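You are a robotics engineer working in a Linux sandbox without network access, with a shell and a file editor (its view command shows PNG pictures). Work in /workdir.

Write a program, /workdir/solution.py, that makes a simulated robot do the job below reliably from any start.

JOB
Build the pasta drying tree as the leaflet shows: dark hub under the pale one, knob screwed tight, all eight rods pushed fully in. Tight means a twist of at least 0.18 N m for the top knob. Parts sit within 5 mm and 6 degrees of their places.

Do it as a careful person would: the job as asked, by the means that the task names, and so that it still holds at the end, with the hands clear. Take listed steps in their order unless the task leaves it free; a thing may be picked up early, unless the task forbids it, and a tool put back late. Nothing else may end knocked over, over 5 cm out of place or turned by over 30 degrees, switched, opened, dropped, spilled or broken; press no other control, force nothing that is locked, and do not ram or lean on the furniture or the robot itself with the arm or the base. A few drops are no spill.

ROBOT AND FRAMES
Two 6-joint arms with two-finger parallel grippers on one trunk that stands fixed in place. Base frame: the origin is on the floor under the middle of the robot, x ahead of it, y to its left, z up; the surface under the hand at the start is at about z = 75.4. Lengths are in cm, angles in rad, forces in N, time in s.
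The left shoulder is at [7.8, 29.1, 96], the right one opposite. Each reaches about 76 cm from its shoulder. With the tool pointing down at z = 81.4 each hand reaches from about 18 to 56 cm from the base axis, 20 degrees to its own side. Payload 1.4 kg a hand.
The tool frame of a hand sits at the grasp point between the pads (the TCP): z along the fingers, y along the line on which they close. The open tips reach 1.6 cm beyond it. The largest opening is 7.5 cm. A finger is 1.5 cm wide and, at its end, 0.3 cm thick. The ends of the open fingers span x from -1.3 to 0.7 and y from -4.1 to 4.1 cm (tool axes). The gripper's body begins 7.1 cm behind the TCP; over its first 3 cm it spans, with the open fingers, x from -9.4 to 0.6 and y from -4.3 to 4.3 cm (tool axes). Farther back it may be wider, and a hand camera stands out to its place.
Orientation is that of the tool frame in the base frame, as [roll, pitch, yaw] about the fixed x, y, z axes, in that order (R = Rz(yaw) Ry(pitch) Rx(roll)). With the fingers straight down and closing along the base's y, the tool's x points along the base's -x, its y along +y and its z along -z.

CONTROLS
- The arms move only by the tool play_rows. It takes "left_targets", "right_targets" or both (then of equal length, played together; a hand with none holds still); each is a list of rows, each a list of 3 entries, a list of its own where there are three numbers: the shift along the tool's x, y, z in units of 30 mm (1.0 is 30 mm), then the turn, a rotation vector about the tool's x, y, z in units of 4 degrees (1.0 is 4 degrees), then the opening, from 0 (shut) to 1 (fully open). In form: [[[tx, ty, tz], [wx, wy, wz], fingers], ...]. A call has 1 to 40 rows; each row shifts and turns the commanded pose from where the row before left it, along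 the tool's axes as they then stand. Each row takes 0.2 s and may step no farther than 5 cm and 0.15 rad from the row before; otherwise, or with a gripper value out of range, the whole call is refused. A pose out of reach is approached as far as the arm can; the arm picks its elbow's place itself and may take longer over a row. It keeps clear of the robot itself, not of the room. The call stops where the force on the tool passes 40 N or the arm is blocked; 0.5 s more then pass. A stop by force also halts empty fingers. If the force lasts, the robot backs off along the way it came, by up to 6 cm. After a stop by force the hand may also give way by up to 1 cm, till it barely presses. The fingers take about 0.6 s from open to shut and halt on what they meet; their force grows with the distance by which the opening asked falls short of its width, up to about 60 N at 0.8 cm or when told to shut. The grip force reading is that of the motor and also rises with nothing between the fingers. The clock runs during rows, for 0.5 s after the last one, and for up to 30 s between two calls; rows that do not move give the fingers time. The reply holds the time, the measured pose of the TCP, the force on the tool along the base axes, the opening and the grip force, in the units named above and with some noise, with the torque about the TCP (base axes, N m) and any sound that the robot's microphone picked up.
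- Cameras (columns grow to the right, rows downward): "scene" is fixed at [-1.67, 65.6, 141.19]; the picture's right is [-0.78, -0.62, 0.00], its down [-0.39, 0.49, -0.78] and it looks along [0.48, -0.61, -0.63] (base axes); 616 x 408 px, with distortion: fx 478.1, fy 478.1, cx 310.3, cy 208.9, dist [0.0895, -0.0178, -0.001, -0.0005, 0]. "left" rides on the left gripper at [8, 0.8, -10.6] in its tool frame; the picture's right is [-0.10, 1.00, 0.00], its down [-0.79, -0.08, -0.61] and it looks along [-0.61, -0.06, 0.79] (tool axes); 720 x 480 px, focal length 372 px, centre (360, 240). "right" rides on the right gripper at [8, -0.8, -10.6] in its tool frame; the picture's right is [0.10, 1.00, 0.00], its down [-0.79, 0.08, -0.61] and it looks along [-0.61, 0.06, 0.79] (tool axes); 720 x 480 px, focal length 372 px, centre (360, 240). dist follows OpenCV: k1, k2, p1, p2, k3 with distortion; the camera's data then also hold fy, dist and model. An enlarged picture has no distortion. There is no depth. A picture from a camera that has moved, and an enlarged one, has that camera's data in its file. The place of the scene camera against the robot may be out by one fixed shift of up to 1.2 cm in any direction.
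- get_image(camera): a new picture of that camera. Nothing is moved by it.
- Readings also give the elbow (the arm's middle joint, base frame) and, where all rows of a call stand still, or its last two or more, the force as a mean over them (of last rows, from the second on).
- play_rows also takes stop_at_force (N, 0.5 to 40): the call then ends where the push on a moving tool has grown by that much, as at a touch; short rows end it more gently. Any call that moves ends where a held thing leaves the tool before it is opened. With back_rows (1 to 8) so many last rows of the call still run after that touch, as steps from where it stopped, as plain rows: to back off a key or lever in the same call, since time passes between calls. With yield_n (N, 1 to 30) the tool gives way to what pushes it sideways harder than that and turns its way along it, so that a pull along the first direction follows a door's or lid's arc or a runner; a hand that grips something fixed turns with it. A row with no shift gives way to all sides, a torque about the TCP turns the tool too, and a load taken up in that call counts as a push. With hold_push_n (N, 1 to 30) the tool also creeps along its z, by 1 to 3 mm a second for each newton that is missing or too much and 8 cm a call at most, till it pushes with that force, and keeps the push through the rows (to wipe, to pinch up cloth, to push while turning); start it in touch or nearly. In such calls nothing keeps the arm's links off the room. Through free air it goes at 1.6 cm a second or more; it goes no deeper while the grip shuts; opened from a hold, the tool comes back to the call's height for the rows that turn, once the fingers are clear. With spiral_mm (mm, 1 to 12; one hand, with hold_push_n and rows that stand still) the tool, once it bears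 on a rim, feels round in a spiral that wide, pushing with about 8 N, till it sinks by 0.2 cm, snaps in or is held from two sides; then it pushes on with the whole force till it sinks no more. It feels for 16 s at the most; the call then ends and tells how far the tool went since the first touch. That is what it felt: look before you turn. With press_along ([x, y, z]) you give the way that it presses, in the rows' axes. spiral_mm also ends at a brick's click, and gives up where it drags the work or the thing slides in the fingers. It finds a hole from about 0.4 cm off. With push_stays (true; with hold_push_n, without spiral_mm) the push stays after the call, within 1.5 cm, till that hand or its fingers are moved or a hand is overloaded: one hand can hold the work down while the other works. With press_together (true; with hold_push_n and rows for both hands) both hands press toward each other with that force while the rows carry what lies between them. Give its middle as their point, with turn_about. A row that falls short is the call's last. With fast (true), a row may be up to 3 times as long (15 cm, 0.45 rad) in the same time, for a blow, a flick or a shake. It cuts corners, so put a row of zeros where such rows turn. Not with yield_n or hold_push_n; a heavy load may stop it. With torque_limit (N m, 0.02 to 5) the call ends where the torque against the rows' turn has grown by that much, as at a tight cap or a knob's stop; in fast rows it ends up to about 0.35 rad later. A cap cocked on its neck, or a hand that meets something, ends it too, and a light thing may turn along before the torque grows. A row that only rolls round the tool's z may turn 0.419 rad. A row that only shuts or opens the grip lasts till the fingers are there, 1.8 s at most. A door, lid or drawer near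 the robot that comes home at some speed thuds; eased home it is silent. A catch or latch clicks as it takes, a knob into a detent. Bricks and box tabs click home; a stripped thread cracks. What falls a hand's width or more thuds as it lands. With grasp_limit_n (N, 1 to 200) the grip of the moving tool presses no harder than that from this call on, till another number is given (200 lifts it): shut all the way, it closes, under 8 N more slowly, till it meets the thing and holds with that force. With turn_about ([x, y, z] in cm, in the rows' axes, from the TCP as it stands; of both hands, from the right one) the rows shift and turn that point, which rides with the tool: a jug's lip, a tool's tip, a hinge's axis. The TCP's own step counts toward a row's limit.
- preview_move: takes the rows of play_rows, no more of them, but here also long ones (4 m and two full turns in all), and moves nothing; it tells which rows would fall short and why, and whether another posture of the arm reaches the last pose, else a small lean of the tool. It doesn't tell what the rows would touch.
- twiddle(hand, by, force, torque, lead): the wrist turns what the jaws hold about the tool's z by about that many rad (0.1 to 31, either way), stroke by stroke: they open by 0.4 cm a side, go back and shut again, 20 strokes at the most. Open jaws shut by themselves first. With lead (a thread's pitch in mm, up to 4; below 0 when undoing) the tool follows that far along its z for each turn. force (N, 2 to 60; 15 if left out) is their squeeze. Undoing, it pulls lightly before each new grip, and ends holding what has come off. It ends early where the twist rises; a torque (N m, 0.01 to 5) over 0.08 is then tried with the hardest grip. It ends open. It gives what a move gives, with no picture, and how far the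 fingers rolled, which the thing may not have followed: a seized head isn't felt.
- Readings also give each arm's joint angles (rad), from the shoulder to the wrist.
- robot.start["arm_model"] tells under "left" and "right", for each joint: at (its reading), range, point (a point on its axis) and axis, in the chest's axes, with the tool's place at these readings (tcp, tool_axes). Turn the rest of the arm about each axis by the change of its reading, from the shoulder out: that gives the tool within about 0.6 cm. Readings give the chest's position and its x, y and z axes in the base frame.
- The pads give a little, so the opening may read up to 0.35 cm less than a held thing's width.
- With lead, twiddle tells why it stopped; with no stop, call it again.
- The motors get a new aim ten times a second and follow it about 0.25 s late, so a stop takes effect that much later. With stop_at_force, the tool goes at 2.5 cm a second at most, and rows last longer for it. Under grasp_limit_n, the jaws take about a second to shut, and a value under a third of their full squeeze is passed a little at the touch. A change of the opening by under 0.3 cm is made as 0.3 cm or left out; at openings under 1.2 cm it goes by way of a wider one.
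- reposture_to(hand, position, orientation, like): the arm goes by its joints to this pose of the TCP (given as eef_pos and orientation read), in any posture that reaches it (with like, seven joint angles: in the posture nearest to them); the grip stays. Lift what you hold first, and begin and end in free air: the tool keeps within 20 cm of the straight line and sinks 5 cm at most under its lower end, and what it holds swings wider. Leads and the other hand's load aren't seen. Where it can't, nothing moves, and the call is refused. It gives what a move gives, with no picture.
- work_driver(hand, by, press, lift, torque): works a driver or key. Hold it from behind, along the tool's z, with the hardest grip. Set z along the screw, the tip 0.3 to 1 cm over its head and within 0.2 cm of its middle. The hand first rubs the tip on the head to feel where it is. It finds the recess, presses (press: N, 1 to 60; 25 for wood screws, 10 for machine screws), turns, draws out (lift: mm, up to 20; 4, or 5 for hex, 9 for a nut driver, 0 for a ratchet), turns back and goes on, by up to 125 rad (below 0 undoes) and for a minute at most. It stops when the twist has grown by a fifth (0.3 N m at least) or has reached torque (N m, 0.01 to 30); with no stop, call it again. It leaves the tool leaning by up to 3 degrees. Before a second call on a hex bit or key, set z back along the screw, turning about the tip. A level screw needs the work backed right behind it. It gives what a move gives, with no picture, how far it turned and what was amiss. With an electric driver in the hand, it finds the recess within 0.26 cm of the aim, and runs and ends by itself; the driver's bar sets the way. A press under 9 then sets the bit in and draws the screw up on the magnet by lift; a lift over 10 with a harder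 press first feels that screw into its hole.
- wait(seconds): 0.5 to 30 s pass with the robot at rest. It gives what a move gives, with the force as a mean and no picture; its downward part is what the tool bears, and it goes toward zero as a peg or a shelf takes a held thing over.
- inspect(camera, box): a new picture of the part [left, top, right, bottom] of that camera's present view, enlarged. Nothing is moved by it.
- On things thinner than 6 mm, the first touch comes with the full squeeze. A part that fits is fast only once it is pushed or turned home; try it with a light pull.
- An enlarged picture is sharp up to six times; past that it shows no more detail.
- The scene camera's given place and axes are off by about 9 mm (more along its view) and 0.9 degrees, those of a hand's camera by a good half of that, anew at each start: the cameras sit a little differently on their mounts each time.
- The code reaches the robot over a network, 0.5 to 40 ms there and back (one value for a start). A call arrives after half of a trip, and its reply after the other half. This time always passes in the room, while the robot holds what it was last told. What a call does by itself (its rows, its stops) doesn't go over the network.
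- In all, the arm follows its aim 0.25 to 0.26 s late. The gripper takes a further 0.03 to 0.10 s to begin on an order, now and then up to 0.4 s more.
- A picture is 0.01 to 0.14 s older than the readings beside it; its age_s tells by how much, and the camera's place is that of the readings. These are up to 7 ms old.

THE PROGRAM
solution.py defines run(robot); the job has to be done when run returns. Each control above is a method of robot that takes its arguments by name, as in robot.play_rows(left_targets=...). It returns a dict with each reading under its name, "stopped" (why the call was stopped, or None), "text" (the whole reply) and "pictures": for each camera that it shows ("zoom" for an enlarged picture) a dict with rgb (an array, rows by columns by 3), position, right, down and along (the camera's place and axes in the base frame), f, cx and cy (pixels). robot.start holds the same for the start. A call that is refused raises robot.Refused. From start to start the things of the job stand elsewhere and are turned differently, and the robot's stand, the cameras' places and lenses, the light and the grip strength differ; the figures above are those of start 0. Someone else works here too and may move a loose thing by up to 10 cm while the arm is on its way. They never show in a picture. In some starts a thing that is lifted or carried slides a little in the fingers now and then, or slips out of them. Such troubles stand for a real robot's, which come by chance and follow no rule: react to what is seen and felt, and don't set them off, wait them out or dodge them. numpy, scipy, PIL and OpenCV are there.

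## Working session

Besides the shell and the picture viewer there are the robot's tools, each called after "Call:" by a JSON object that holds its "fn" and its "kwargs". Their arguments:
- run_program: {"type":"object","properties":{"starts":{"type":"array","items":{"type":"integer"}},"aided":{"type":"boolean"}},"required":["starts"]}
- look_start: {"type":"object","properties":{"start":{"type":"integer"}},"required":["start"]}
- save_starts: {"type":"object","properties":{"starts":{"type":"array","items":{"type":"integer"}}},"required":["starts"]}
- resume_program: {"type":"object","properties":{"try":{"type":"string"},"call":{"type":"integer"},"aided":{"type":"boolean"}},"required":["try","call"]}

Start 0 reads:
clock: 0.0
left_eef_pos: [29.19, 16.23, 102.86]
left_orientation: [-3.136, -0.002, 3.142]
left_ft_force: [0.7, 0.3, 0.5]
left_torque: [0.01, 0.01, -0.01]
left_finger_gap: 7.5
left_gripper_force: 0.1
left_joint angles: [0.459, 0.154, 0.0, 1.466, 1.52, 1.566, 0.461]
left_elbow: [11.39, 27.3, 122.09]
right_eef_pos: [39.7, -30.06, 88.4]
right_orientation: [3.136, 0.0, -3.139]
right_ft_force: [0.8, -0.2, 0.1]
right_torque: [0.02, 0.0, 0.01]
right_finger_gap: 7.5
right_gripper_force: 0.1
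right_joint angles: [-0.003, 0.469, 0.0, 1.628, 1.045, 1.566, -0.005]
right_elbow: [19.92, -30.02, 119.59]
chest position: [0.01, -0.01, 95.99]
chest axes: [[1.0, 0.0, 0.0], [0.0, 1.0, 0.0], [0.0, 0.0, 1.0]]
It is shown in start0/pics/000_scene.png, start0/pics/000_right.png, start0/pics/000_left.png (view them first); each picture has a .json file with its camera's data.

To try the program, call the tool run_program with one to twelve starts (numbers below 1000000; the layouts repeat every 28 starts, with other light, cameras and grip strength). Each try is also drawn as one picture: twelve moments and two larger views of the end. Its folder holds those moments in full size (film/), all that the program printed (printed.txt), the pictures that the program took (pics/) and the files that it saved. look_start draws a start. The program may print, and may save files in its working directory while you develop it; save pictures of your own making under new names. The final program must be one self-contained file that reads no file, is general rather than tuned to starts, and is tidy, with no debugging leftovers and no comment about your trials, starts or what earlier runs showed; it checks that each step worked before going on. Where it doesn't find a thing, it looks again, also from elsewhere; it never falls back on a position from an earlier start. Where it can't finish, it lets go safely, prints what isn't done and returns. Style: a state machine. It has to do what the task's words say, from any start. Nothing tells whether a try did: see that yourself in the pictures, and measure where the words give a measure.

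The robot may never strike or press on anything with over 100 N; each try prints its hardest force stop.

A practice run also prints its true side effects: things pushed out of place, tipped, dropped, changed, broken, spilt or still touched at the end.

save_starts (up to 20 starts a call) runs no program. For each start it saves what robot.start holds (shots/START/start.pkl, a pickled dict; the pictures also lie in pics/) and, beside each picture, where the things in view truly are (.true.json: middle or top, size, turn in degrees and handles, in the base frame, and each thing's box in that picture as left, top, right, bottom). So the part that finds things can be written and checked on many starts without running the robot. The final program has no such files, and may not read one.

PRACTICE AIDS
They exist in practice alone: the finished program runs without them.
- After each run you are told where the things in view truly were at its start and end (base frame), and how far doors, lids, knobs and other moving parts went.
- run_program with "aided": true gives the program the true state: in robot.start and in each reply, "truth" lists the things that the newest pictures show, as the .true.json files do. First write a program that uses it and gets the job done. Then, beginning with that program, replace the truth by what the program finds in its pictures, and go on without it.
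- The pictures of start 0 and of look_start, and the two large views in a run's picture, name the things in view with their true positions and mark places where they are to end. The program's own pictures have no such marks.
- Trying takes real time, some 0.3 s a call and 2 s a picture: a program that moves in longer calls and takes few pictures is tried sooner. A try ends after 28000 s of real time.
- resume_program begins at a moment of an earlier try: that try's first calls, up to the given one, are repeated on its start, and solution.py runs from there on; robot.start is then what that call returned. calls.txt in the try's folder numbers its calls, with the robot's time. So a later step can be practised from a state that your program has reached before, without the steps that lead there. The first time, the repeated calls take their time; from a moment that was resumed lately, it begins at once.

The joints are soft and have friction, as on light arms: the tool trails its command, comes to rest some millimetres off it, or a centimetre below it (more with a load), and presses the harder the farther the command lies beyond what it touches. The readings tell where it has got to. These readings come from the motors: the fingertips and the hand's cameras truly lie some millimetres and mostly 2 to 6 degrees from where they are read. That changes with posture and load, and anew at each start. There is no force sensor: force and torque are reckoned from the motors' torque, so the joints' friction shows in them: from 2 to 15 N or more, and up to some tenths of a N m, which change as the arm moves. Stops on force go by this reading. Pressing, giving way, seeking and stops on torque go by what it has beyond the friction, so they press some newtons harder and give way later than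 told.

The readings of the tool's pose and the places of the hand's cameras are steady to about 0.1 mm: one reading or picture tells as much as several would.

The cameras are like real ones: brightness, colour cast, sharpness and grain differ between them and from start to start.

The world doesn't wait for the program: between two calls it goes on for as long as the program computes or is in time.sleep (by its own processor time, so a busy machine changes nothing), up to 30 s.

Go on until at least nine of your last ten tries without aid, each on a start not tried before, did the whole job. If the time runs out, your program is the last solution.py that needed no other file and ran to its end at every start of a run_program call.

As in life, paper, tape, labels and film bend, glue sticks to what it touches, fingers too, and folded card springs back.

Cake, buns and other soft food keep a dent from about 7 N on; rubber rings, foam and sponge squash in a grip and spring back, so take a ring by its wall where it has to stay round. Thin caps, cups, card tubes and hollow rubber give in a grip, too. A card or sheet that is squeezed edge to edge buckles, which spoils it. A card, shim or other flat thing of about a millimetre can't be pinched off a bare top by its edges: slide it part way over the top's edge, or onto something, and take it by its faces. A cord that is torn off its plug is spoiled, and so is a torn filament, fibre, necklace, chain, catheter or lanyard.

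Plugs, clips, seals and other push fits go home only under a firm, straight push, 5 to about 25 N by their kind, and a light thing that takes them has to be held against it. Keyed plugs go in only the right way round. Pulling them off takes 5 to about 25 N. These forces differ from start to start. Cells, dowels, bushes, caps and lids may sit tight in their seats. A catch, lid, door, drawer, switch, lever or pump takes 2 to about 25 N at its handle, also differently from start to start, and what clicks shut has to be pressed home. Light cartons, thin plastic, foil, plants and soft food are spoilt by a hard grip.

```bash
cd /workdir; ls -laR . | head -50; nproc; free -g; python3 -c "import cv2, scipy, numpy; print(cv2.__version__, scipy.__version__, numpy.__version__)"; for f in start0/pics/*.json; do echo $f; cat $f; echo; done
```

```text
.:
total 16
drwxr-xr-x  4 agent agent 4096 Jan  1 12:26 .
drwxr-xr-x 22 root  root  4096 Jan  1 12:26 ..
drwxr-xr-x  2 agent agent 4096 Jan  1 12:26 pics
drwxr-xr-x  3 agent agent 4096 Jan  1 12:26 start0

./pics:
total 8
drwxr-xr-x 2 agent agent 4096 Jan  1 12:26 .
drwxr-xr-x 4 agent agent 4096 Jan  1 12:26 ..

./start0:
total 12
drwxr-xr-x 3 agent agent 4096 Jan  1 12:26 .
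drwxr-xr-x 4 agent agent 4096 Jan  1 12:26 ..
drwxr-xr-x 2 agent agent 4096 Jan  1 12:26 pics

./start0/pics:
total 1304
drwxr-xr-x 2 agent agent   4096 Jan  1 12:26 .
drwxr-xr-x 3 agent agent   4096 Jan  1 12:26 ..
-rw-r--r-- 1 agent agent    197 Jan  1  1970 000_left.json
-rw-r--r-- 1 agent agent 510459 Jan  1  1970 000_left.png
-rw-r--r-- 1 agent agent    194 Jan  1  1970 000_right.json
-rw-r--r-- 1 agent agent 392250 Jan  1  1970 000_right.png
-rw-r--r-- 1 agent agent    273 Jan  1  1970 000_scene.json
-rw-r--r-- 1 agent agent 409594 Jan  1  1970 000_scene.png
2
               total        used        free      shared  buff/cache   available
Mem:               3           0           3           0           0           3
Swap:              0           0           0
4.12.0 1.16.1 2.3.5
start0/pics/000_left.json
{"position": [21.29, 17.12, 113.56], "right": [0.0978, 0.9952, -0.0054], "down": [0.7877, -0.0741, 0.6116], "along": [0.6083, -0.064, -0.7912], "f": 372.2, "cx": 360.0, "cy": 240.0, "age_s": 0.015}
start0/pics/000_right.json
{"position": [31.69, -30.86, 99.0], "right": [-0.0982, 0.9952, 0.0064], "down": [0.7874, 0.0738, 0.6121], "along": [0.6086, 0.065, -0.7908], "f": 372.2, "cx": 360.0, "cy": 240.0, "age_s": 0.035}
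start0/pics/000_scene.json
{"position": [-1.67, 65.6, 141.19], "right": [-0.7846, -0.62, 0.0], "down": [-0.3908, 0.4946, -0.7763], "along": [0.4813, -0.6091, -0.6304], "f": 478.1, "cx": 310.3, "cy": 208.9, "fy": 478.1, "dist": [0.0895, -0.0178, -0.001, -0.0005, 0], "model": "radial", "age_s": 0.053}
```

View /workdir/start0/pics/000_scene.png

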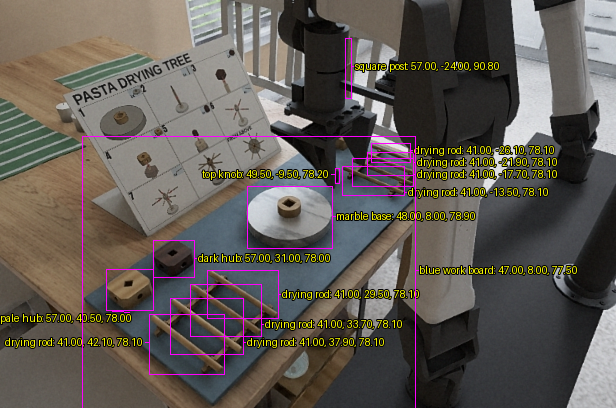

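View /workdir/start0/pics/000_right.png

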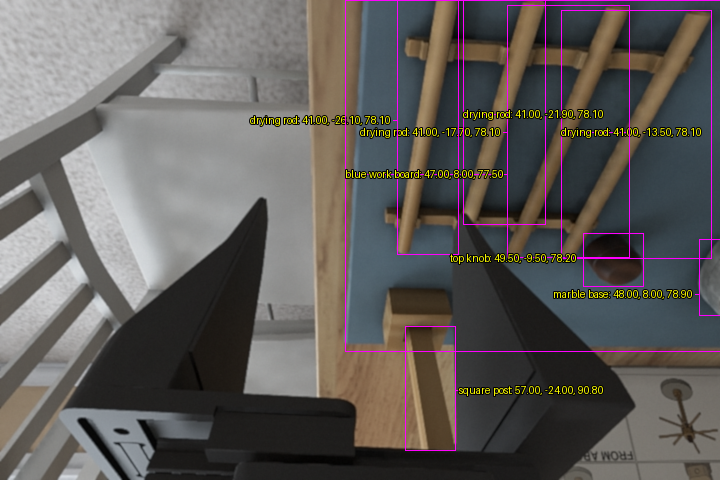

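View /workdir/start0/pics/000_left.png

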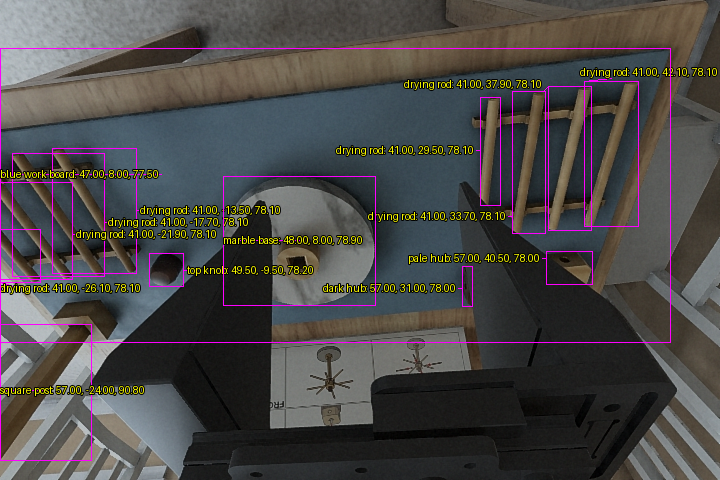

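Call:
{"fn": "save_starts", "kwargs": {"starts": [0,1,2,3,4,5,6,7,8,9,10,11,12,13]}}

```text
shots/0: start.pkl, pics/000_scene.true.json, pics/000_right.true.json, pics/000_left.true.json
shots/1: start.pkl, pics/000_scene.true.json, pics/000_right.true.json, pics/000_left.true.json
shots/2: start.pkl, pics/000_scene.true.json, pics/000_right.true.json, pics/000_left.true.json
shots/3: start.pkl, pics/000_scene.true.json, pics/000_right.true.json, pics/000_left.true.json
shots/4: start.pkl, pics/000_scene.true.json, pics/000_right.true.json, pics/000_left.true.json
shots/5: start.pkl, pics/000_scene.true.json, pics/000_right.true.json, pics/000_left.true.json
shots/6: start.pkl, pics/000_scene.true.json, pics/000_right.true.json, pics/000_left.true.json
shots/7: start.pkl, pics/000_scene.true.json, pics/000_right.true.json, pics/000_left.true.json
shots/8: start.pkl, pics/000_scene.true.json, pics/000_right.true.json, pics/000_left.true.json
shots/9: start.pkl, pics/000_scene.true.json, pics/000_right.true.json, pics/000_left.true.json
shots/10: start.pkl, pics/000_scene.true.json, pics/000_right.true.json, pics/000_left.true.json
shots/11: start.pkl, pics/000_scene.true.json, pics/000_right.true.json, pics/000_left.true.json
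shots/12: start.pkl, pics/000_scene.true.json, pics/000_right.true.json, pics/000_left.true.json
shots/13: start.pkl, pics/000_scene.true.json, pics/000_right.true.json, pics/000_left.true.json
```

Call:
{"fn": "look_start", "kwargs": {"start": 1}}

```text
clock: 0.0
left_eef_pos: [25.3, 10.18, 102.87]
left_orientation: [-3.136, -0.002, 3.138]
left_ft_force: [0.2, -0.2, 0.8]
left_torque: [0.0, -0.04, -0.03]
left_finger_gap: 7.5
left_gripper_force: 0.1
left_joint angles: [0.695, 0.157, 0.0, 1.463, 1.522, 1.566, 0.691]
left_elbow: [10.69, 26.1, 122.1]
right_eef_pos: [39.86, -30.23, 88.36]
right_orientation: [-3.136, 0.005, 3.142]
right_ft_force: [0.8, -0.2, -0.7]
right_torque: [-0.02, -0.01, -0.02]
right_finger_gap: 7.5
right_gripper_force: 0.1
right_joint angles: [-0.003, 0.469, 0.0, 1.628, 1.038, 1.576, -0.003]
right_elbow: [19.91, -30.0, 119.62]
chest position: [-0.02, -0.02, 95.99]
chest axes: [[1.0, 0.0, 0.0], [0.0, 1.0, 0.0], [0.0, 0.0, 1.0]]
pictures: runs/002_start1/pics/000_scene.png, runs/002_start1/pics/000_right.png, runs/002_start1/pics/000_left.png
```

```bash
cd /workdir; ls shots/0 shots/0/pics runs/*; cat shots/0/pics/000_scene.true.json; echo; python3 -c "
import pickle
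s=pickle.load(open('shots/0/start.pkl','rb'))
for k,v in s.items():
    if k=='pictures':
        for c,p in v.items(): print(c,{a:(b.shape if a=='rgb' else b) for a,b in p.items()})
    else: print(k,repr(v))
"
```

```text
runs/002_start1:
pics

shots/0:
pics
start.pkl

shots/0/pics:
000_left.json
000_left.png
000_left.true.json
000_right.json
000_right.png
000_right.true.json
000_scene.json
000_scene.png
000_scene.true.json
{"time_s": 0.0, "things": [{"name": "square post", "centre": [57.0, -24.0, 90.8], "size": [1.8, 1.8, 28.5], "yaw": -90.0, "tilt": 0, "foot_top_z": [76.6, 105.0], "box": [345, 38, 351, 98]}, {"name": "dark hub", "centre": [57.0, 31.0, 78.0], "size": [5.6, 5.6, 2.8], "yaw": -90.0, "tilt": 0, "foot_top_z": [76.6, 79.4], "box": [153, 240, 194, 277]}, {"name": "drying rod", "centre": [41.0, 29.5, 78.1], "size": [16.0, 1.0, 1.0], "yaw": 0.0, "tilt": 0, "foot_top_z": [77.6, 78.6], "box": [207, 270, 278, 318]}, {"name": "drying rod", "centre": [41.0, 33.7, 78.1], "size": [16.0, 1.0, 1.0], "yaw": 0.0, "tilt": 0, "foot_top_z": [77.6, 78.6], "box": [190, 284, 261, 336]}, {"name": "drying rod", "centre": [41.0, 37.9, 78.1], "size": [16.0, 1.0, 1.0], "yaw": 0.0, "tilt": 0, "foot_top_z": [77.6, 78.6], "box": [170, 298, 243, 354]}, {"name": "drying rod", "centre": [41.0, 42.1, 78.1], "size": [16.0, 1.0, 1.0], "yaw": 0.0, "tilt": 0, "foot_top_z": [77.6, 78.6], "box": [149, 314, 224, 374]}, {"name": "pale hub", "centre": [57.0, 40.5, 78.0], "size": [5.6, 5.6, 2.8], "yaw": -90.0, "tilt": 0, "foot_top_z": [76.6, 79.4], "box": [106, 269, 153, 310]}, {"name": "drying rod", "centre": [41.0, -13.5, 78.1], "size": [16.0, 1.0, 1.0], "yaw": 0.0, "tilt": 0, "foot_top_z": [77.6, 78.6], "box": [342, 166, 404, 195]}, {"name": "drying rod", "centre": [41.0, -17.7, 78.1], "size":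 [16.0, 1.0, 1.0], "yaw": 0.0, "tilt": 0, "foot_top_z": [77.6, 78.6], "box": [352, 158, 413, 186]}, {"name": "drying rod", "centre": [41.0, -21.9, 78.1], "size": [16.0, 1.0, 1.0], "yaw": 0.0, "tilt": 0, "foot_top_z": [77.6, 78.6], "box": [367, 152, 413, 175]}, {"name": "drying rod", "centre": [41.0, -26.1, 78.1], "size": [16.0, 1.0, 1.0], "yaw": 0.0, "tilt": 0, "foot_top_z": [77.6, 78.6], "box": [371, 143, 410, 162]}, {"name": "top knob", "centre": [49.5, -9.5, 78.2], "size": [3.2, 3.2, 3.2], "yaw": -70.0, "tilt": 0, "foot_top_z": [76.6, 79.8], "box": [335, 168, 339, 183]}, {"name": "marble base", "centre": [48.0, 8.0, 78.9], "size": [17.6, 17.6, 4.7], "yaw": -90.0, "tilt": 0, "foot_top_z": [76.6, 81.3], "box": [247, 186, 332, 248]}, {"name": "blue work board", "centre": [47.0, 8.0, 77.5], "size": [76.0, 32.0, 4.2], "yaw": -90.0, "tilt": 0, "foot_top_z": [75.4, 79.6], "box": [82, 136, 415, 409]}]}
stopped None
text 'clock: 0.0\nleft_eef_pos: [29.19, 16.23, 102.86]\nleft_orientation: [-3.136, -0.002, 3.142]\nleft_ft_force: [0.7, 0.3, 0.5]\nleft_torque: [0.01, 0.01, -0.01]\nleft_finger_gap: 7.5\nleft_gripper_force: 0.1\nleft_joint angles: [0.459, 0.154, 0.0, 1.466, 1.52, 1.566, 0.461]\nleft_elbow: [11.39, 27.3, 122.09]\nright_eef_pos: [39.7, -30.06, 88.4]\nright_orientation: [3.136, 0.0, -3.139]\nright_ft_force: [0.8, -0.2, 0.1]\nright_torque: [0.02, 0.0, 0.01]\nright_finger_gap: 7.5\nright_gripper_force: 0.1\nright_joint angles: [-0.003, 0.469, 0.0, 1.628, 1.045, 1.566, -0.005]\nright_elbow: [19.92, -30.02, 119.59]\nchest position: [0.01, -0.01, 95.99]\nchest axes: [[1.0, 0.0, 0.0], [0.0, 1.0, 0.0], [0.0, 0.0, 1.0]]'
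clock 0.0
left_eef_pos [29.19, 16.23, 102.86]
left_orientation [-3.136, -0.002, 3.142]
left_ft_force [0.7, 0.3, 0.5]
left_torque [0.01, 0.01, -0.01]
left_finger_gap 7.5
left_gripper_force 0.1
left_joint angles [0.459, 0.154, 0.0, 1.466, 1.52, 1.566, 0.461]
left_elbow [11.39, 27.3, 122.09]
right_eef_pos [39.7, -30.06, 88.4]
right_orientation [3.136, 0.0, -3.139]
right_ft_force [0.8, -0.2, 0.1]
right_torque [0.02, 0.0, 0.01]
right_finger_gap 7.5
right_gripper_force 0.1
right_joint angles [-0.003, 0.469, 0.0, 1.628, 1.045, 1.566, -0.005]
right_elbow [19.92, -30.02, 119.59]
chest position [0.01, -0.01, 95.99]
chest axes [[1.0, 0.0, 0.0], [0.0, 1.0, 0.0], [0.0, 0.0, 1.0]]
scene {'position': array([ -1.67,  65.6 , 141.19]), 'right': array([-0.7846, -0.62  ,  0.    ]), 'down': array([-0.3908,  0.4946, -0.7763]), 'along': array([ 0.4813, -0.6091, -0.6304]), 'f': 478.1, 'cx': 310.3, 'cy': 208.9, 'fy': 478.1, 'dist': array([ 0.0895, -0.0178, -0.001 , -0.0005,  0.    ]), 'model': 'radial', 'age_s': 0.053, 'rgb': (408, 616, 3)}
right {'position': array([ 31.69, -30.86,  99.  ]), 'right': array([-0.0982,  0.9952,  0.0064]), 'down': array([0.7874, 0.0738, 0.6121]), 'along': array([ 0.6086,  0.065 , -0.7908]), 'f': 372.2, 'cx': 360.0, 'cy': 240.0, 'age_s': 0.035, 'rgb': (480, 720, 3)}
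left {'position': array([ 21.29,  17.12, 113.56]), 'right': array([ 0.0978,  0.9952, -0.0054]), 'down': array([ 0.7877, -0.0741,  0.6116]), 'along': array([ 0.6083, -0.064 , -0.7912]), 'f': 372.2, 'cx': 360.0, 'cy': 240.0, 'age_s': 0.015, 'rgb': (480, 720, 3)}
arm_model {'left': {'at': [0.45972, 0.15307, 0.00017, 1.4659, 1.52088, 1.56504, 0.45989], 'range': [[-2.58309, 3.01942], [-1.53589, 2.05949], [0.0, 0.0], [0.03491, 3.05433], [-1.53589, 1.53589], [0.03491, 3.10669], [-2.05949, 2.05949]], 'point': [[6.0, 30.0, -4.09], [7.79, 29.11, 0.0], [7.79, 29.11, 0.0], [11.4, 27.32, 26.09], [33.59, 16.34, 30.9], [37.14, 14.58, 23.51], [33.6, 16.31, 19.97]], 'axis': [[0.0, 0.0, -1.0], [0.4437, 0.8962, 0.0], [0.0, 0.0, 0.0], [0.4437, 0.8962, 0.0], [0.4437, 0.8962, 0.0], [0.8962, -0.4437, 0.0017], [0.0011, 0.0059, 1.0]], 'slides': [False, False, False, False, False, False, False], 'tcp': [29.18, 16.24, 6.88], 'tool_axes': [[-1.0, -0.0002, 0.0011], [-0.0002, 1.0, -0.0059], [-0.0011, -0.0059, -1.0]]}, 'right': {'at': [-0.00332, 0.4688, 0.0, 1.62874, 1.04475, 1.56521, -0.00471], 'range': [[-2.58309, 3.01942], [-1.53589, 2.05949], [0.0, 0.0], [0.03491, 3.05433], [-1.53589, 1.53589], [0.03491, 3.10669], [-2.05949, 2.05949]], 'point': [[6.0, -30.0, -4.09], [8.0, -30.0, 0.0], [8.0, -30.0, 0.0], [19.93, -30.04, 23.55], [44.12, -30.12, 16.42], [48.07, -30.14, 9.02], [44.12, -30.11, 5.49]], 'axis': [[0.0, 0.0, 1.0], [0.0033, 1.0, 0.0], [0.0, 0.0, 0.0], [0.0033, 1.0, 0.0], [0.0033, 1.0, 0.0], [-1.0, 0.0033, 0.0007], [-0.0007, 0.0056, -1.0]], 'slides': [False, False, False, False, False, False, False], 'tcp': [39.71, -30.04, -7.6], 'tool_axes': [[-1.0, -0.0014, 0.0007], [-0.0013, 1.0, 0.0056], [-0.0007, 0.0056, -1.0]]}}
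```

View /workdir/runs/002_start1/pics/000_scene.png

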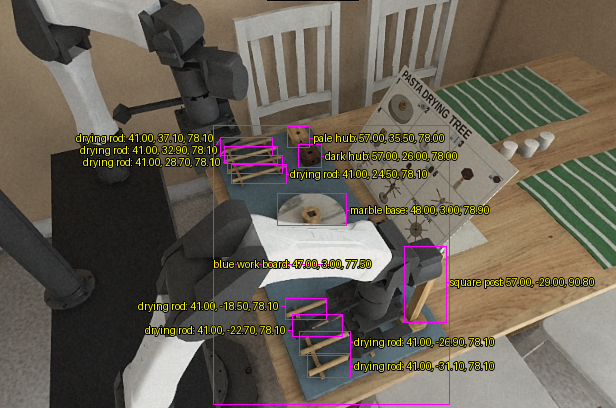

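Call:
{"fn": "save_starts", "kwargs": {"starts": [14,15,16,17,18,19,20,21,22,23,24,25,26,27]}}

```text
shots/14: start.pkl, pics/000_scene.true.json, pics/000_right.true.json, pics/000_left.true.json
shots/15: start.pkl, pics/000_scene.true.json, pics/000_right.true.json, pics/000_left.true.json
shots/16: start.pkl, pics/000_scene.true.json, pics/000_right.true.json, pics/000_left.true.json
shots/17: start.pkl, pics/000_scene.true.json, pics/000_right.true.json, pics/000_left.true.json
shots/18: start.pkl, pics/000_scene.true.json, pics/000_right.true.json, pics/000_left.true.json
shots/19: start.pkl, pics/000_scene.true.json, pics/000_right.true.json, pics/000_left.true.json
shots/20: start.pkl, pics/000_scene.true.json, pics/000_right.true.json, pics/000_left.true.json
shots/21: start.pkl, pics/000_scene.true.json, pics/000_right.true.json, pics/000_left.true.json
shots/22: start.pkl, pics/000_scene.true.json, pics/000_right.true.json, pics/000_left.true.json
shots/23: start.pkl, pics/000_scene.true.json, pics/000_right.true.json, pics/000_left.true.json
shots/24: start.pkl, pics/000_scene.true.json, pics/000_right.true.json, pics/000_left.true.json
shots/25: start.pkl, pics/000_scene.true.json, pics/000_right.true.json, pics/000_left.true.json
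shots/26: start.pkl, pics/000_scene.true.json, pics/000_right.true.json, pics/000_left.true.json
shots/27: start.pkl, pics/000_scene.true.json, pics/000_right.true.json, pics/000_left.true.json
```

```bash
cd /workdir; cat > /tmp/s.py <<'E'
import pickle,json,glob,numpy as np,os
for i in range(28):
    if not os.path.exists(f'shots/{i}'): continue
    s=pickle.load(open(f'shots/{i}/start.pkl','rb'))
    th={}
    for c in ['scene','left','right']:
        for t in json.load(open(f'shots/{i}/pics/000_{c}.true.json'))['things']:
            th[(t['name'],tuple(t['centre']))]=t
    print(i,'L',s['left_eef_pos'],'R',s['right_eef_pos'],'cam',s['pictures']['scene']['position'],s['pictures']['scene']['f'],s['chest position'])
    o=[]
    for (n,c),t in sorted(th.items()):
        if n=='drying rod': continue
        o.append(f"{n.split()[0]} {c} {t['yaw']}")
    print('    ',' | '.join(o))
    print('     rods',[(c[0],c[1],t['yaw']) for (n,c),t in sorted(th.items()) if n=='drying rod'], set(tuple(t['size']) for t in th.values()) if i<3 else '')
E
python3 /tmp/s.py
```

```text
0 L [29.19, 16.23, 102.86] R [39.7, -30.06, 88.4] cam [ -1.67  65.6  141.19] 478.1 [0.01, -0.01, 95.99]
     blue (47.0, 8.0, 77.5) -90.0 | dark (57.0, 31.0, 78.0) -90.0 | marble (48.0, 8.0, 78.9) -90.0 | pale (57.0, 40.5, 78.0) -90.0 | square (57.0, -24.0, 90.8) -90.0 | top (49.5, -9.5, 78.2) -70.0
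     rods [(41.0, -26.1, 0.0), (41.0, -21.9, 0.0), (41.0, -17.7, 0.0), (41.0, -13.5, 0.0), (41.0, 29.5, 0.0), (41.0, 33.7, 0.0), (41.0, 37.9, 0.0), (41.0, 42.1, 0.0)] {(3.2, 3.2, 3.2), (16.0, 1.0, 1.0), (5.6, 5.6, 2.8), (76.0, 32.0, 4.2), (1.8, 1.8, 28.5), (17.6, 17.6, 4.7)}
1 L [25.3, 10.18, 102.87] R [39.86, -30.23, 88.36] cam [ 22.92 -53.84 155.75] 389.3 [-0.02, -0.02, 95.99]
     blue (47.0, 3.0, 77.5) -90.0 | dark (57.0, 26.0, 78.0) -90.0 | marble (48.0, 3.0, 78.9) -90.0 | pale (57.0, 35.5, 78.0) -90.0 | square (57.0, -29.0, 90.8) -90.0 | top (56.1, -23.6, 78.2) -109.0
     rods [(41.0, -31.1, 0.0), (41.0, -26.9, 0.0), (41.0, -22.7, 0.0), (41.0, -18.5, 0.0), (41.0, 24.5, 0.0), (41.0, 28.7, 0.0), (41.0, 32.9, 0.0), (41.0, 37.1, 0.0)] {(3.2, 3.2, 3.2), (16.0, 1.0, 1.0), (5.6, 5.6, 2.8), (76.0, 32.0, 4.2), (1.8, 1.8, 28.5), (17.6, 17.6, 4.7)}
2 L [30.58, 29.99, 102.84] R [28.52, -17.36, 102.89] cam [ -7.89 -90.07 224.39] 548.7 [-0.0, -0.01, 96.0]
     blue (42.0, -7.0, 77.5) -90.0 | dark (52.0, 16.0, 78.0) -90.0 | marble (43.0, -7.0, 78.9) -90.0 | pale (52.0, 25.5, 78.0) -90.0 | square (52.0, -39.0, 90.8) -90.0 | top (60.3, -26.6, 77.0) -88.0
     rods [(36.0, -41.1, 0.0), (36.0, -36.9, 0.0), (36.0, -32.7, 0.0), (36.0, -28.5, 0.0), (36.0, 14.5, 0.0), (36.0, 18.7, 0.0), (36.0, 22.9, 0.0), (36.0, 27.1, 0.0)] {(3.2, 3.2, 3.2), (16.0, 1.0, 1.0), (5.6, 5.6, 2.8), (76.0, 32.0, 4.2), (1.8, 1.8, 28.5), (17.6, 17.6, 4.7)}
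3 L [30.6, 29.81, 102.68] R [28.36, -17.49, 102.83] cam [-14.87 -93.88 158.52] 548.7 [0.01, 0.01, 96.02]
     blue (42.0, -7.0, 77.5) -90.0 | dark (52.0, 16.0, 78.0) -90.0 | marble (43.0, -7.0, 78.9) -90.0 | pale (52.0, 25.5, 78.0) -90.0 | square (52.0, -39.0, 90.8) -90.0 | top (56.4, -27.3, 78.2) 175.0
     rods [(36.0, -41.1, 0.0), (36.0, -36.9, 0.0), (36.0, -32.7, 0.0), (36.0, -28.5, 0.0), (36.0, 14.5, 0.0), (36.0, 18.7, 0.0), (36.0, 22.9, 0.0), (36.0, 27.1, 0.0)] 
4 L [30.65, 29.98, 102.68] R [29.37, -15.76, 102.86] cam [-1.400e-01 -6.692e+01  1.906e+02] 536.9 [-0.02, 0.01, 95.99]
     blue (37.0, -2.0, 77.5) -90.0 | dark (47.0, 21.0, 78.0) -90.0 | marble (38.0, -2.0, 78.9) -90.0 | pale (47.0, 30.5, 78.0) -90.0 | pasta (67.5, -2.0, 88.7) -90.0 | square (47.0, -34.0, 90.8) -90.0 | top (56.0, -25.3, 77.0) -91.0
     rods [(31.0, -36.1, 0.0), (31.0, -31.9, 0.0), (31.0, -27.7, 0.0), (31.0, -23.5, 0.0), (31.0, 19.5, 0.0), (31.0, 23.7, 0.0), (31.0, 27.9, 0.0), (31.0, 32.1, 0.0)] 
5 L [26.11, 8.24, 102.75] R [31.37, -23.52, 102.9] cam [ 16.75  16.46 175.49] 391.6 [-0.01, 0.0, 95.99]
     blue (42.0, -7.0, 77.5) -90.0 | dark (52.0, 16.0, 78.0) -90.0 | marble (43.0, -7.0, 78.9) -90.0 | pale (52.0, 25.5, 78.0) -90.0 | square (52.0, -39.0, 90.8) -90.0 | top (55.1, -31.4, 78.2) 15.0
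     rods [(36.0, -41.1, 0.0), (36.0, -36.9, 0.0), (36.0, -32.7, 0.0), (36.0, -28.5, 0.0), (36.0, 14.5, 0.0), (36.0, 18.7, 0.0), (36.0, 22.9, 0.0), (36.0, 27.1, 0.0)] 
6 L [30.05, 14.46, 102.77] R [39.72, -30.21, 88.38] cam [-10.65 -90.27 214.52] 548.7 [-0.0, -0.0, 95.98]
     blue (47.0, 3.0, 77.5) -90.0 | dark (57.0, 26.0, 78.0) -90.0 | marble (48.0, 3.0, 78.9) -90.0 | pale (57.0, 35.5, 78.0) -90.0 | square (57.0, -29.0, 90.8) -90.0 | top (58.8, -23.1, 78.2) 61.0
     rods [(41.0, -31.1, 0.0), (41.0, -26.9, 0.0), (41.0, -22.7, 0.0), (41.0, -18.5, 0.0), (41.0, 24.5, 0.0), (41.0, 28.7, 0.0), (41.0, 32.9, 0.0), (41.0, 37.1, 0.0)] 
7 L [29.29, 16.26, 102.84] R [39.69, -29.96, 88.38] cam [-12.59 -98.17 205.73] 548.7 [0.01, -0.01, 96.0]
     blue (47.0, 8.0, 77.5) -90.0 | dark (57.0, 31.0, 78.0) -90.0 | marble (48.0, 8.0, 78.9) -90.0 | pale (57.0, 40.5, 78.0) -90.0 | square (57.0, -24.0, 90.8) -90.0 | top (60.7, -19.2, 78.2) 10.0
     rods [(41.0, -26.1, 0.0), (41.0, -21.9, 0.0), (41.0, -17.7, 0.0), (41.0, -13.5, 0.0), (41.0, 29.5, 0.0), (41.0, 33.7, 0.0), (41.0, 37.9, 0.0), (41.0, 42.1, 0.0)] 
8 L [25.46, 10.05, 102.86] R [29.71, -15.14, 102.8] cam [  5.25  78.24 110.6 ] 532.0 [-0.01, -0.0, 95.99]
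     blue (37.0, -2.0, 77.5) -90.0 | dark (47.0, 21.0, 78.0) -90.0 | marble (38.0, -2.0, 78.9) -90.0 | pale (47.0, 30.5, 78.0) -90.0 | pasta (67.5, -2.0, 88.7) -90.0 | square (47.0, -34.0, 90.8) -90.0 | top (56.4, -28.6, 77.0) -89.0
     rods [(31.0, -36.1, 0.0), (31.0, -31.9, 0.0), (31.0, -27.7, 0.0), (31.0, -23.5, 0.0), (31.0, 19.5, 0.0), (31.0, 23.7, 0.0), (31.0, 27.9, 0.0), (31.0, 32.1, 0.0)] 
9 L [30.26, 14.38, 102.77] R [39.68, -29.93, 88.35] cam [ 23.   -49.03 160.12] 384.0 [0.0, 0.0, 96.0]
     blue (47.0, 3.0, 77.5) -90.0 | dark (57.0, 26.0, 78.0) -90.0 | marble (48.0, 3.0, 78.9) -90.0 | pale (57.0, 35.5, 78.0) -90.0 | square (57.0, -29.0, 90.8) -90.0 | top (61.3, -19.8, 78.2) -112.0
     rods [(41.0, -31.1, 0.0), (41.0, -26.9, 0.0), (41.0, -22.7, 0.0), (41.0, -18.5, 0.0), (41.0, 24.5, 0.0), (41.0, 28.7, 0.0), (41.0, 32.9, 0.0), (41.0, 37.1, 0.0)] 
10 L [28.84, 17.11, 102.86] R [26.9, -45.25, 102.56] cam [ 23.79  17.85 182.66] 401.4 [0.01, -0.01, 95.99]
     blue (47.0, 3.0, 77.5) -90.0 | dark (57.0, 26.0, 78.0) -90.0 | marble (48.0, 3.0, 78.9) -90.0 | pale (57.0, 35.5, 78.0) -90.0 | square (57.0, -29.0, 90.8) -90.0 | top (58.3, -14.6, 78.2) -107.0
     rods [(41.0, -31.1, 0.0), (41.0, -26.9, 0.0), (41.0, -22.7, 0.0), (41.0, -18.5, 0.0), (41.0, 24.5, 0.0), (41.0, 28.7, 0.0), (41.0, 32.9, 0.0), (41.0, 37.1, 0.0)] 
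11 L [30.63, 29.92, 102.77] R [30.94, -24.51, 102.85] cam [ -18.   -124.7   190.46] 548.7 [-0.02, -0.02, 95.99]
     blue (37.0, -7.0, 77.5) -90.0 | dark (47.0, 16.0, 78.0) -90.0 | marble (38.0, -7.0, 78.9) -90.0 | pale (47.0, 25.5, 78.0) -90.0 | pasta (67.5, -7.0, 88.7) -90.0 | square (47.0, -39.0, 90.8) -90.0 | top (52.6, -31.3, 78.2) -58.0
     rods [(31.0, -41.1, 0.0), (31.0, -36.9, 0.0), (31.0, -32.7, 0.0), (31.0, -28.5, 0.0), (31.0, 14.5, 0.0), (31.0, 18.7, 0.0), (31.0, 22.9, 0.0), (31.0, 27.1, 0.0)] 
12 L [28.93, 16.81, 102.88] R [39.67, -29.96, 88.37] cam [ -2.32  65.12 141.17] 479.1 [0.01, 0.01, 96.0]
     blue (47.0, 8.0, 77.5) -90.0 | dark (57.0, 31.0, 78.0) -90.0 | marble (48.0, 8.0, 78.9) -90.0 | pale (57.0, 40.5, 78.0) -90.0 | square (57.0, -24.0, 90.8) -90.0 | top (49.6, -9.8, 78.2) 163.0
     rods [(41.0, -26.1, 0.0), (41.0, -21.9, 0.0), (41.0, -17.7, 0.0), (41.0, -13.5, 0.0), (41.0, 29.5, 0.0), (41.0, 33.7, 0.0), (41.0, 37.9, 0.0), (41.0, 42.1, 0.0)] 
13 L [28.64, 17.22, 102.86] R [26.02, -8.4, 102.73] cam [ 23.24 -60.22 148.84] 404.1 [-0.02, 0.0, 95.98]
     blue (47.0, 3.0, 77.5) -90.0 | dark (57.0, 26.0, 78.0) -90.0 | marble (48.0, 3.0, 78.9) -90.0 | pale (57.0, 35.5, 78.0) -90.0 | square (57.0, -29.0, 90.8) -90.0 | top (60.0, -16.1, 78.2) 102.0
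     rods [(41.0, -31.1, 0.0), (41.0, -26.9, 0.0), (41.0, -22.7, 0.0), (41.0, -18.5, 0.0), (41.0, 24.5, 0.0), (41.0, 28.7, 0.0), (41.0, 32.9, 0.0), (41.0, 37.1, 0.0)] 
14 L [25.14, 10.51, 102.9] R [29.06, -16.31, 102.86] cam [  1.62  31.   207.63] 544.3 [0.01, 0.01, 96.0]
     blue (37.0, -2.0, 77.5) -90.0 | dark (47.0, 21.0, 78.0) -90.0 | marble (38.0, -2.0, 78.9) -90.0 | pale (47.0, 30.5, 78.0) -90.0 | pasta (67.5, -2.0, 88.7) -90.0 | square (47.0, -34.0, 90.8) -90.0 | top (39.7, -19.3, 78.2) 95.0
     rods [(31.0, -36.1, 0.0), (31.0, -31.9, 0.0), (31.0, -27.7, 0.0), (31.0, -23.5, 0.0), (31.0, 19.5, 0.0), (31.0, 23.7, 0.0), (31.0, 27.9, 0.0), (31.0, 32.1, 0.0)] 
15 L [29.55, 26.28, 102.91] R [39.76, -29.76, 88.39] cam [ -26.   -101.36  198.21] 548.7 [0.02, -0.01, 96.0]
     blue (42.0, 13.0, 77.5) -90.0 | dark (52.0, 36.0, 78.0) -90.0 | marble (43.0, 13.0, 78.9) -90.0 | pale (52.0, 45.5, 78.0) -90.0 | square (52.0, -19.0, 90.8) -90.0 | top (48.5, -14.1, 78.2) 129.0
     rods [(36.0, -21.1, 0.0), (36.0, -16.9, 0.0), (36.0, -12.7, 0.0), (36.0, -8.5, 0.0), (36.0, 34.5, 0.0), (36.0, 38.7, 0.0), (36.0, 42.9, 0.0), (36.0, 47.1, 0.0)] 
16 L [23.72, 48.79, 102.77] R [39.72, -29.99, 88.36] cam [ 13.89  53.98 167.19] 321.0 [0.0, 0.0, 96.0]
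     blue (52.0, 8.0, 77.5) -90.0 | dark (62.0, 31.0, 78.0) -90.0 | marble (53.0, 8.0, 78.9) -90.0 | pale (62.0, 40.5, 78.0) -90.0 | square (62.0, -24.0, 90.8) -90.0 | top (66.4, -12.5, 78.2) 41.0
     rods [(46.0, -26.1, 0.0), (46.0, -21.9, 0.0), (46.0, -17.7, 0.0), (46.0, -13.5, 0.0), (46.0, 29.5, 0.0), (46.0, 33.7, 0.0), (46.0, 37.9, 0.0), (46.0, 42.1, 0.0)] 
17 L [30.03, 14.71, 102.81] R [30.9, -29.99, 88.45] cam [ 17.71 -56.44 161.13] 386.5 [-0.01, -0.0, 96.01]
     blue (42.0, 3.0, 77.5) -90.0 | dark (52.0, 26.0, 78.0) -90.0 | marble (43.0, 3.0, 78.9) -90.0 | pale (52.0, 35.5, 78.0) -90.0 | square (52.0, -29.0, 90.8) -90.0 | top (32.9, -36.8, 77.5) -19.0
     rods [(36.0, -31.1, 0.0), (36.0, -26.9, 0.0), (36.0, -22.7, 0.0), (36.0, -18.5, 0.0), (36.0, 24.5, 0.0), (36.0, 28.7, 0.0), (36.0, 32.9, 0.0), (36.0, 37.1, 0.0)] 
18 L [30.12, 15.07, 102.86] R [25.77, -8.82, 102.81] cam [ -8.84  57.05 142.85] 388.2 [-0.01, 0.0, 96.0]
     blue (42.0, 3.0, 77.5) -90.0 | dark (52.0, 26.0, 78.0) -90.0 | marble (43.0, 3.0, 78.9) -90.0 | pale (52.0, 35.5, 78.0) -90.0 | square (52.0, -29.0, 90.8) -90.0 | top (49.4, -22.2, 78.2) -14.0
     rods [(36.0, -31.1, 0.0), (36.0, -26.9, 0.0), (36.0, -22.7, 0.0), (36.0, -18.5, 0.0), (36.0, 24.5, 0.0), (36.0, 28.7, 0.0), (36.0, 32.9, 0.0), (36.0, 37.1, 0.0)] 
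19 L [25.5, 9.99, 102.89] R [28.31, -17.5, 102.87] cam [ -0.9  -64.15 138.74] 511.6 [0.02, -0.0, 95.98]
     blue (42.0, -2.0, 77.5) -90.0 | dark (52.0, 21.0, 78.0) -90.0 | marble (43.0, -2.0, 78.9) -90.0 | pale (52.0, 30.5, 78.0) -90.0 | square (52.0, -34.0, 90.8) -90.0 | top (56.0, -27.3, 78.2) 47.0
     rods [(36.0, -36.1, 0.0), (36.0, -31.9, 0.0), (36.0, -27.7, 0.0), (36.0, -23.5, 0.0), (36.0, 19.5, 0.0), (36.0, 23.7, 0.0), (36.0, 27.9, 0.0), (36.0, 32.1, 0.0)] 
20 L [29.36, 15.8, 102.86] R [39.8, -30.07, 88.19] cam [ 19.49  79.38 138.46] 375.1 [-0.0, 0.01, 95.99]
     blue (42.0, 8.0, 77.5) -90.0 | dark (52.0, 31.0, 78.0) -90.0 | marble (43.0, 8.0, 78.9) -90.0 | pale (52.0, 40.5, 78.0) -90.0 | square (52.0, -24.0, 90.8) -90.0 | top (55.9, -14.5, 78.2) 57.0
     rods [(36.0, -26.1, 0.0), (36.0, -21.9, 0.0), (36.0, -17.7, 0.0), (36.0, -13.5, 0.0), (36.0, 29.5, 0.0), (36.0, 33.7, 0.0), (36.0, 37.9, 0.0), (36.0, 42.1, 0.0)] 
21 L [21.73, 50.9, 102.91] R [39.31, -29.97, 88.4] cam [ 25.23  -0.7  182.62] 368.6 [0.0, -0.02, 96.0]
     blue (47.0, 13.0, 77.5) -90.0 | dark (57.0, 36.0, 78.0) -90.0 | marble (48.0, 13.0, 78.9) -90.0 | pale (57.0, 45.5, 78.0) -90.0 | square (57.0, -19.0, 90.8) -90.0 | top (62.9, -4.6, 78.2) -161.0
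     rods [(41.0, -21.1, 0.0), (41.0, -16.9, 0.0), (41.0, -12.7, 0.0), (41.0, -8.5, 0.0), (41.0, 34.5, 0.0), (41.0, 38.7, 0.0), (41.0, 42.9, 0.0), (41.0, 47.1, 0.0)] 
22 L [30.64, 30.05, 102.74] R [29.69, -15.44, 102.88] cam [  3.39  64.58 190.26] 490.0 [0.0, 0.0, 96.0]
     blue (42.0, -2.0, 77.5) -90.0 | dark (52.0, 21.0, 78.0) -90.0 | marble (43.0, -2.0, 78.9) -90.0 | pale (52.0, 30.5, 78.0) -90.0 | square (52.0, -34.0, 90.8) -90.0 | top (56.6, -29.4, 78.2) 6.0
     rods [(36.0, -36.1, 0.0), (36.0, -31.9, 0.0), (36.0, -27.7, 0.0), (36.0, -23.5, 0.0), (36.0, 19.5, 0.0), (36.0, 23.7, 0.0), (36.0, 27.9, 0.0), (36.0, 32.1, 0.0)] 
23 L [30.11, 14.38, 102.77] R [26.86, -45.24, 102.81] cam [-21.38 -98.4  217.02] 548.7 [0.0, 0.0, 96.0]
     blue (47.0, 3.0, 77.5) -90.0 | dark (57.0, 26.0, 78.0) -90.0 | marble (48.0, 3.0, 78.9) -90.0 | pale (57.0, 35.5, 78.0) -90.0 | square (57.0, -29.0, 90.8) -90.0 | top (52.8, -24.5, 78.2) 140.0
     rods [(41.0, -31.1, 0.0), (41.0, -26.9, 0.0), (41.0, -22.7, 0.0), (41.0, -18.5, 0.0), (41.0, 24.5, 0.0), (41.0, 28.7, 0.0), (41.0, 32.9, 0.0), (41.0, 37.1, 0.0)] 
24 L [25.49, 46.68, 102.88] R [26.74, -45.37, 102.62] cam [ 26.89  74.61 153.65] 407.3 [-0.0, 0.0, 96.01]
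     dark (67.0, 26.0, 78.0) -90.0 | pale (67.0, 35.5, 78.0) -90.0 | square (67.0, -29.0, 90.8) -90.0 | top (44.7, -36.5, 77.6) 131.0
     rods [(51.0, -31.1, 0.0), (51.0, -26.9, 0.0), (51.0, -22.7, 0.0), (51.0, -18.5, 0.0), (51.0, 24.5, 0.0), (51.0, 28.7, 0.0), (51.0, 32.9, 0.0), (51.0, 37.1, 0.0)] 
25 L [29.56, 15.42, 102.92] R [26.9, -45.23, 102.74] cam [ -56.41 -138.52  232.8 ] 548.7 [0.01, -0.01, 96.01]
     blue (47.0, 3.0, 77.5) -90.0 | dark (57.0, 26.0, 78.0) -90.0 | marble (48.0, 3.0, 78.9) -90.0 | pale (57.0, 35.5, 78.0) -90.0 | square (57.0, -29.0, 90.8) -90.0 | top (49.5, -14.7, 78.2) -159.0
     rods [(41.0, -31.1, 0.0), (41.0, -26.9, 0.0), (41.0, -22.7, 0.0), (41.0, -18.5, 0.0), (41.0, 24.5, 0.0), (41.0, 28.7, 0.0), (41.0, 32.9, 0.0), (41.0, 37.1, 0.0)] 
26 L [25.17, 10.78, 102.85] R [25.7, -9.47, 102.88] cam [ 12.96  72.92 140.1 ] 456.3 [-0.02, 0.02, 95.98]
     blue (37.0, 3.0, 77.5) -90.0 | dark (47.0, 26.0, 78.0) -90.0 | marble (38.0, 3.0, 78.9) -90.0 | pale (47.0, 35.5, 78.0) -90.0 | square (47.0, -29.0, 90.8) -90.0 | top (25.8, -36.5, 77.6) -113.0
     rods [(31.0, -31.1, 0.0), (31.0, -26.9, 0.0), (31.0, -22.7, 0.0), (31.0, -18.5, 0.0), (31.0, 24.5, 0.0), (31.0, 28.7, 0.0), (31.0, 32.9, 0.0), (31.0, 37.1, 0.0)] 
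27 L [23.74, 48.78, 102.8] R [39.65, -29.94, 88.38] cam [ 29.12  66.4  162.16] 379.5 [-0.01, -0.01, 96.0]
     blue (52.0, 8.0, 77.5) -90.0 | dark (62.0, 31.0, 78.0) -90.0 | marble (53.0, 8.0, 78.9) -90.0 | pale (62.0, 40.5, 78.0) -90.0 | square (62.0, -24.0, 90.8) -90.0 | top (70.4, -12.6, 77.0) -86.0
     rods [(46.0, -26.1, 0.0), (46.0, -21.9, 0.0), (46.0, -17.7, 0.0), (46.0, -13.5, 0.0), (46.0, 29.5, 0.0), (46.0, 33.7, 0.0), (46.0, 37.9, 0.0), (46.0, 42.1, 0.0)] 
```

```bash
cd /workdir; cat > solution.py <<'E'
import numpy as np, cv2
def run(robot):
    for n,(c,b) in enumerate([('scene',[65,30,285,235]),('scene',[70,70,180,170]),('scene',[140,50,250,150]),('scene',[100,120,210,230]),('scene',[170,90,280,200]),('scene',[95,230,215,320]),('scene',[235,170,345,260]),('scene',[140,260,290,380]),('right',[380,0,720,260]),('right',[560,210,680,300]),('left',[220,170,400,310])]):
        r=robot.inspect(camera=c,box=b)
        print(r['text'])
        p=r['pictures']['zoom']
        print({k:(v if k!='rgb' else v.shape) for k,v in p.items()})
E
python3 - <<'E'
import cv2,numpy as np
for c in ['scene','left','right']:
    ims=[cv2.resize(cv2.imread(f'/workdir/shots/{i}/pics/000_{c}.png'),(480,320)) for i in range(28)]
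    for i,im in enumerate(ims): cv2.putText(im,str(i),(5,25),0,1,(0,255,255),2)
    for h in range(2):
        rows=[np.hstack(ims[h*14+r*4:h*14+r*4+4] if r<3 else ims[h*14+12:h*14+14]+[ims[0]*0]*2) for r in range(4)]
        cv2.imwrite(f'/tmp/m_{c}{h}.jpg',np.vstack(rows))
E
```

```text
(no output)
```

Call:
{"fn": "run_program", "kwargs": {"starts": [0], "aided": true}}

```text
start 0: the program ran to its end; ended at 0 s after 11 calls; force stops 0; side effects: none; picture: runs/004_start0/film.png
truly, at the start (base frame, cm): square post middle [57.0, -24.0, 90.8], turned -90.0 degrees; dark hub middle [57.0, 31.0, 78.0], turned -90.0 degrees; drying rod middle [41.0, 29.5, 78.1], turned 0.0 degrees; drying rod middle [41.0, 33.7, 78.1], turned 0.0 degrees; drying rod middle [41.0, 37.9, 78.1], turned 0.0 degrees; drying rod middle [41.0, 42.1, 78.1], turned 0.0 degrees; pale hub middle [57.0, 40.5, 78.0], turned -90.0 degrees; drying rod middle [41.0, -13.5, 78.1], turned 0.0 degrees; drying rod middle [41.0, -17.7, 78.1], turned 0.0 degrees; drying rod middle [41.0, -21.9, 78.1], turned 0.0 degrees; drying rod middle [41.0, -26.1, 78.1], turned 0.0 degrees; top knob middle [49.5, -9.5, 78.2], turned -70.0 degrees; marble base middle [48.0, 8.0, 78.9], turned -90.0 degrees; blue work board middle [47.0, 8.0, 77.5], turned -90.0 degrees
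truly, at the end (base frame, cm): square post middle [57.0, -24.0, 90.8], turned -90.0 degrees; dark hub middle [57.0, 31.0, 78.0], turned -90.0 degrees; drying rod middle [41.0, 29.5, 78.1], turned 0.0 degrees; drying rod middle [41.0, 33.7, 78.1], turned 0.0 degrees; drying rod middle [41.0, 37.9, 78.1], turned 0.0 degrees; drying rod middle [41.0, 42.1, 78.1], turned 0.0 degrees; pale hub middle [57.0, 40.5, 78.0], turned -90.0 degrees; drying rod middle [41.0, -13.5, 78.1], turned 0.0 degrees; drying rod middle [41.0, -17.7, 78.1], turned 0.0 degrees; drying rod middle [41.0, -21.9, 78.1], turned 0.0 degrees; drying rod middle [41.0, -26.1, 78.1], turned 0.0 degrees; top knob middle [49.5, -9.5, 78.2], turned -70.0 degrees; marble base middle [48.0, 8.0, 78.9], turned -90.0 degrees; blue work board middle [47.0, 8.0, 77.5], turned -90.0 degrees
), 'f': 1983.6, 'cx': 780.4, 'cy': 651.6, 'age_s': 0.086, 'rgb': (411, 616, 3)}
3.76 times; it has an f, cx and cy of its own
{'position': array([ -1.67,  65.6 , 141.19]), 'right': array([-0.7846, -0.62  ,  0.    ]), 'down': array([-0.3908,  0.4946, -0.7763]), 'along': array([ 0.4813, -0.6091, -0.6304]), 'f': 1796.9, 'cx': 883.6, 'cy': 331.5, 'age_s': 0.049, 'rgb': (411, 616, 3)}
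3.76 times; it has an f, cx and cy of its own
{'position': array([ -1.67,  65.6 , 141.19]), 'right': array([-0.7846, -0.62  ,  0.    ]), 'down': array([-0.3908,  0.4946, -0.7763]), 'along': array([ 0.4813, -0.6091, -0.6304]), 'f': 1795.6, 'cx': 625.9, 'cy': 443.5, 'age_s': 0.079, 'rgb': (411, 616, 3)}
4.59 times; it has an f, cx and cy of its own
{'position': array([ -1.67,  65.6 , 141.19]), 'right': array([-0.7846, -0.62  ,  0.    ]), 'down': array([-0.3908,  0.4946, -0.7763]), 'along': array([ 0.4813, -0.6091, -0.6304]), 'f': 2193.7, 'cx': 1010.4, 'cy': -95.5, 'age_s': 0.043, 'rgb': (411, 616, 3)}
4.57 times; it has an f, cx and cy of its own
{'position': array([ -1.67,  65.6 , 141.19]), 'right': array([-0.7846, -0.62  ,  0.    ]), 'down': array([-0.3908,  0.4946, -0.7763]), 'along': array([ 0.4813, -0.6091, -0.6304]), 'f': 2183.9, 'cx': 400.2, 'cy': 177.6, 'age_s': 0.073, 'rgb': (411, 616, 3)}
3.46 times; it has an f, cx and cy of its own
{'position': array([ -1.67,  65.6 , 141.19]), 'right': array([-0.7846, -0.62  ,  0.    ]), 'down': array([-0.3908,  0.4946, -0.7763]), 'along': array([ 0.4813, -0.6091, -0.6304]), 'f': 1652.4, 'cx': 633.3, 'cy': -174.7, 'age_s': 0.036, 'rgb': (411, 616, 3)}
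1.85 times; it has an f, cx and cy of its own
{'position': array([ 31.69, -30.86,  99.  ]), 'right': array([-0.0982,  0.9952,  0.0064]), 'down': array([0.7874, 0.0738, 0.6121]), 'along': array([ 0.6086,  0.065 , -0.7908]), 'f': 687.1, 'cx': 55.4, 'cy': 443.1, 'age_s': 0.015, 'rgb': (480, 720, 3)}
5.33 times; it has an f, cx and cy of its own
{'position': array([ 31.69, -30.86,  99.  ]), 'right': array([-0.0982,  0.9952,  0.0064]), 'down': array([0.7874, 0.0738, 0.6121]), 'along': array([ 0.6086,  0.065 , -0.7908]), 'f': 1985.0, 'cx': -1026.7, 'cy': 160.0, 'age_s': 0.045, 'rgb': (480, 720, 3)}
3.43 times; it has an f, cx and cy of its own
{'position': array([ 21.29,  17.12, 113.56]), 'right': array([ 0.0978,  0.9952, -0.0054]), 'down': array([ 0.7877, -0.0741,  0.6116]), 'along': array([ 0.6083, -0.064 , -0.7912]), 'f': 1276.1, 'cx': 531.4, 'cy': 240.0, 'age_s': 0.032, 'rgb': (480, 720, 3)}
```

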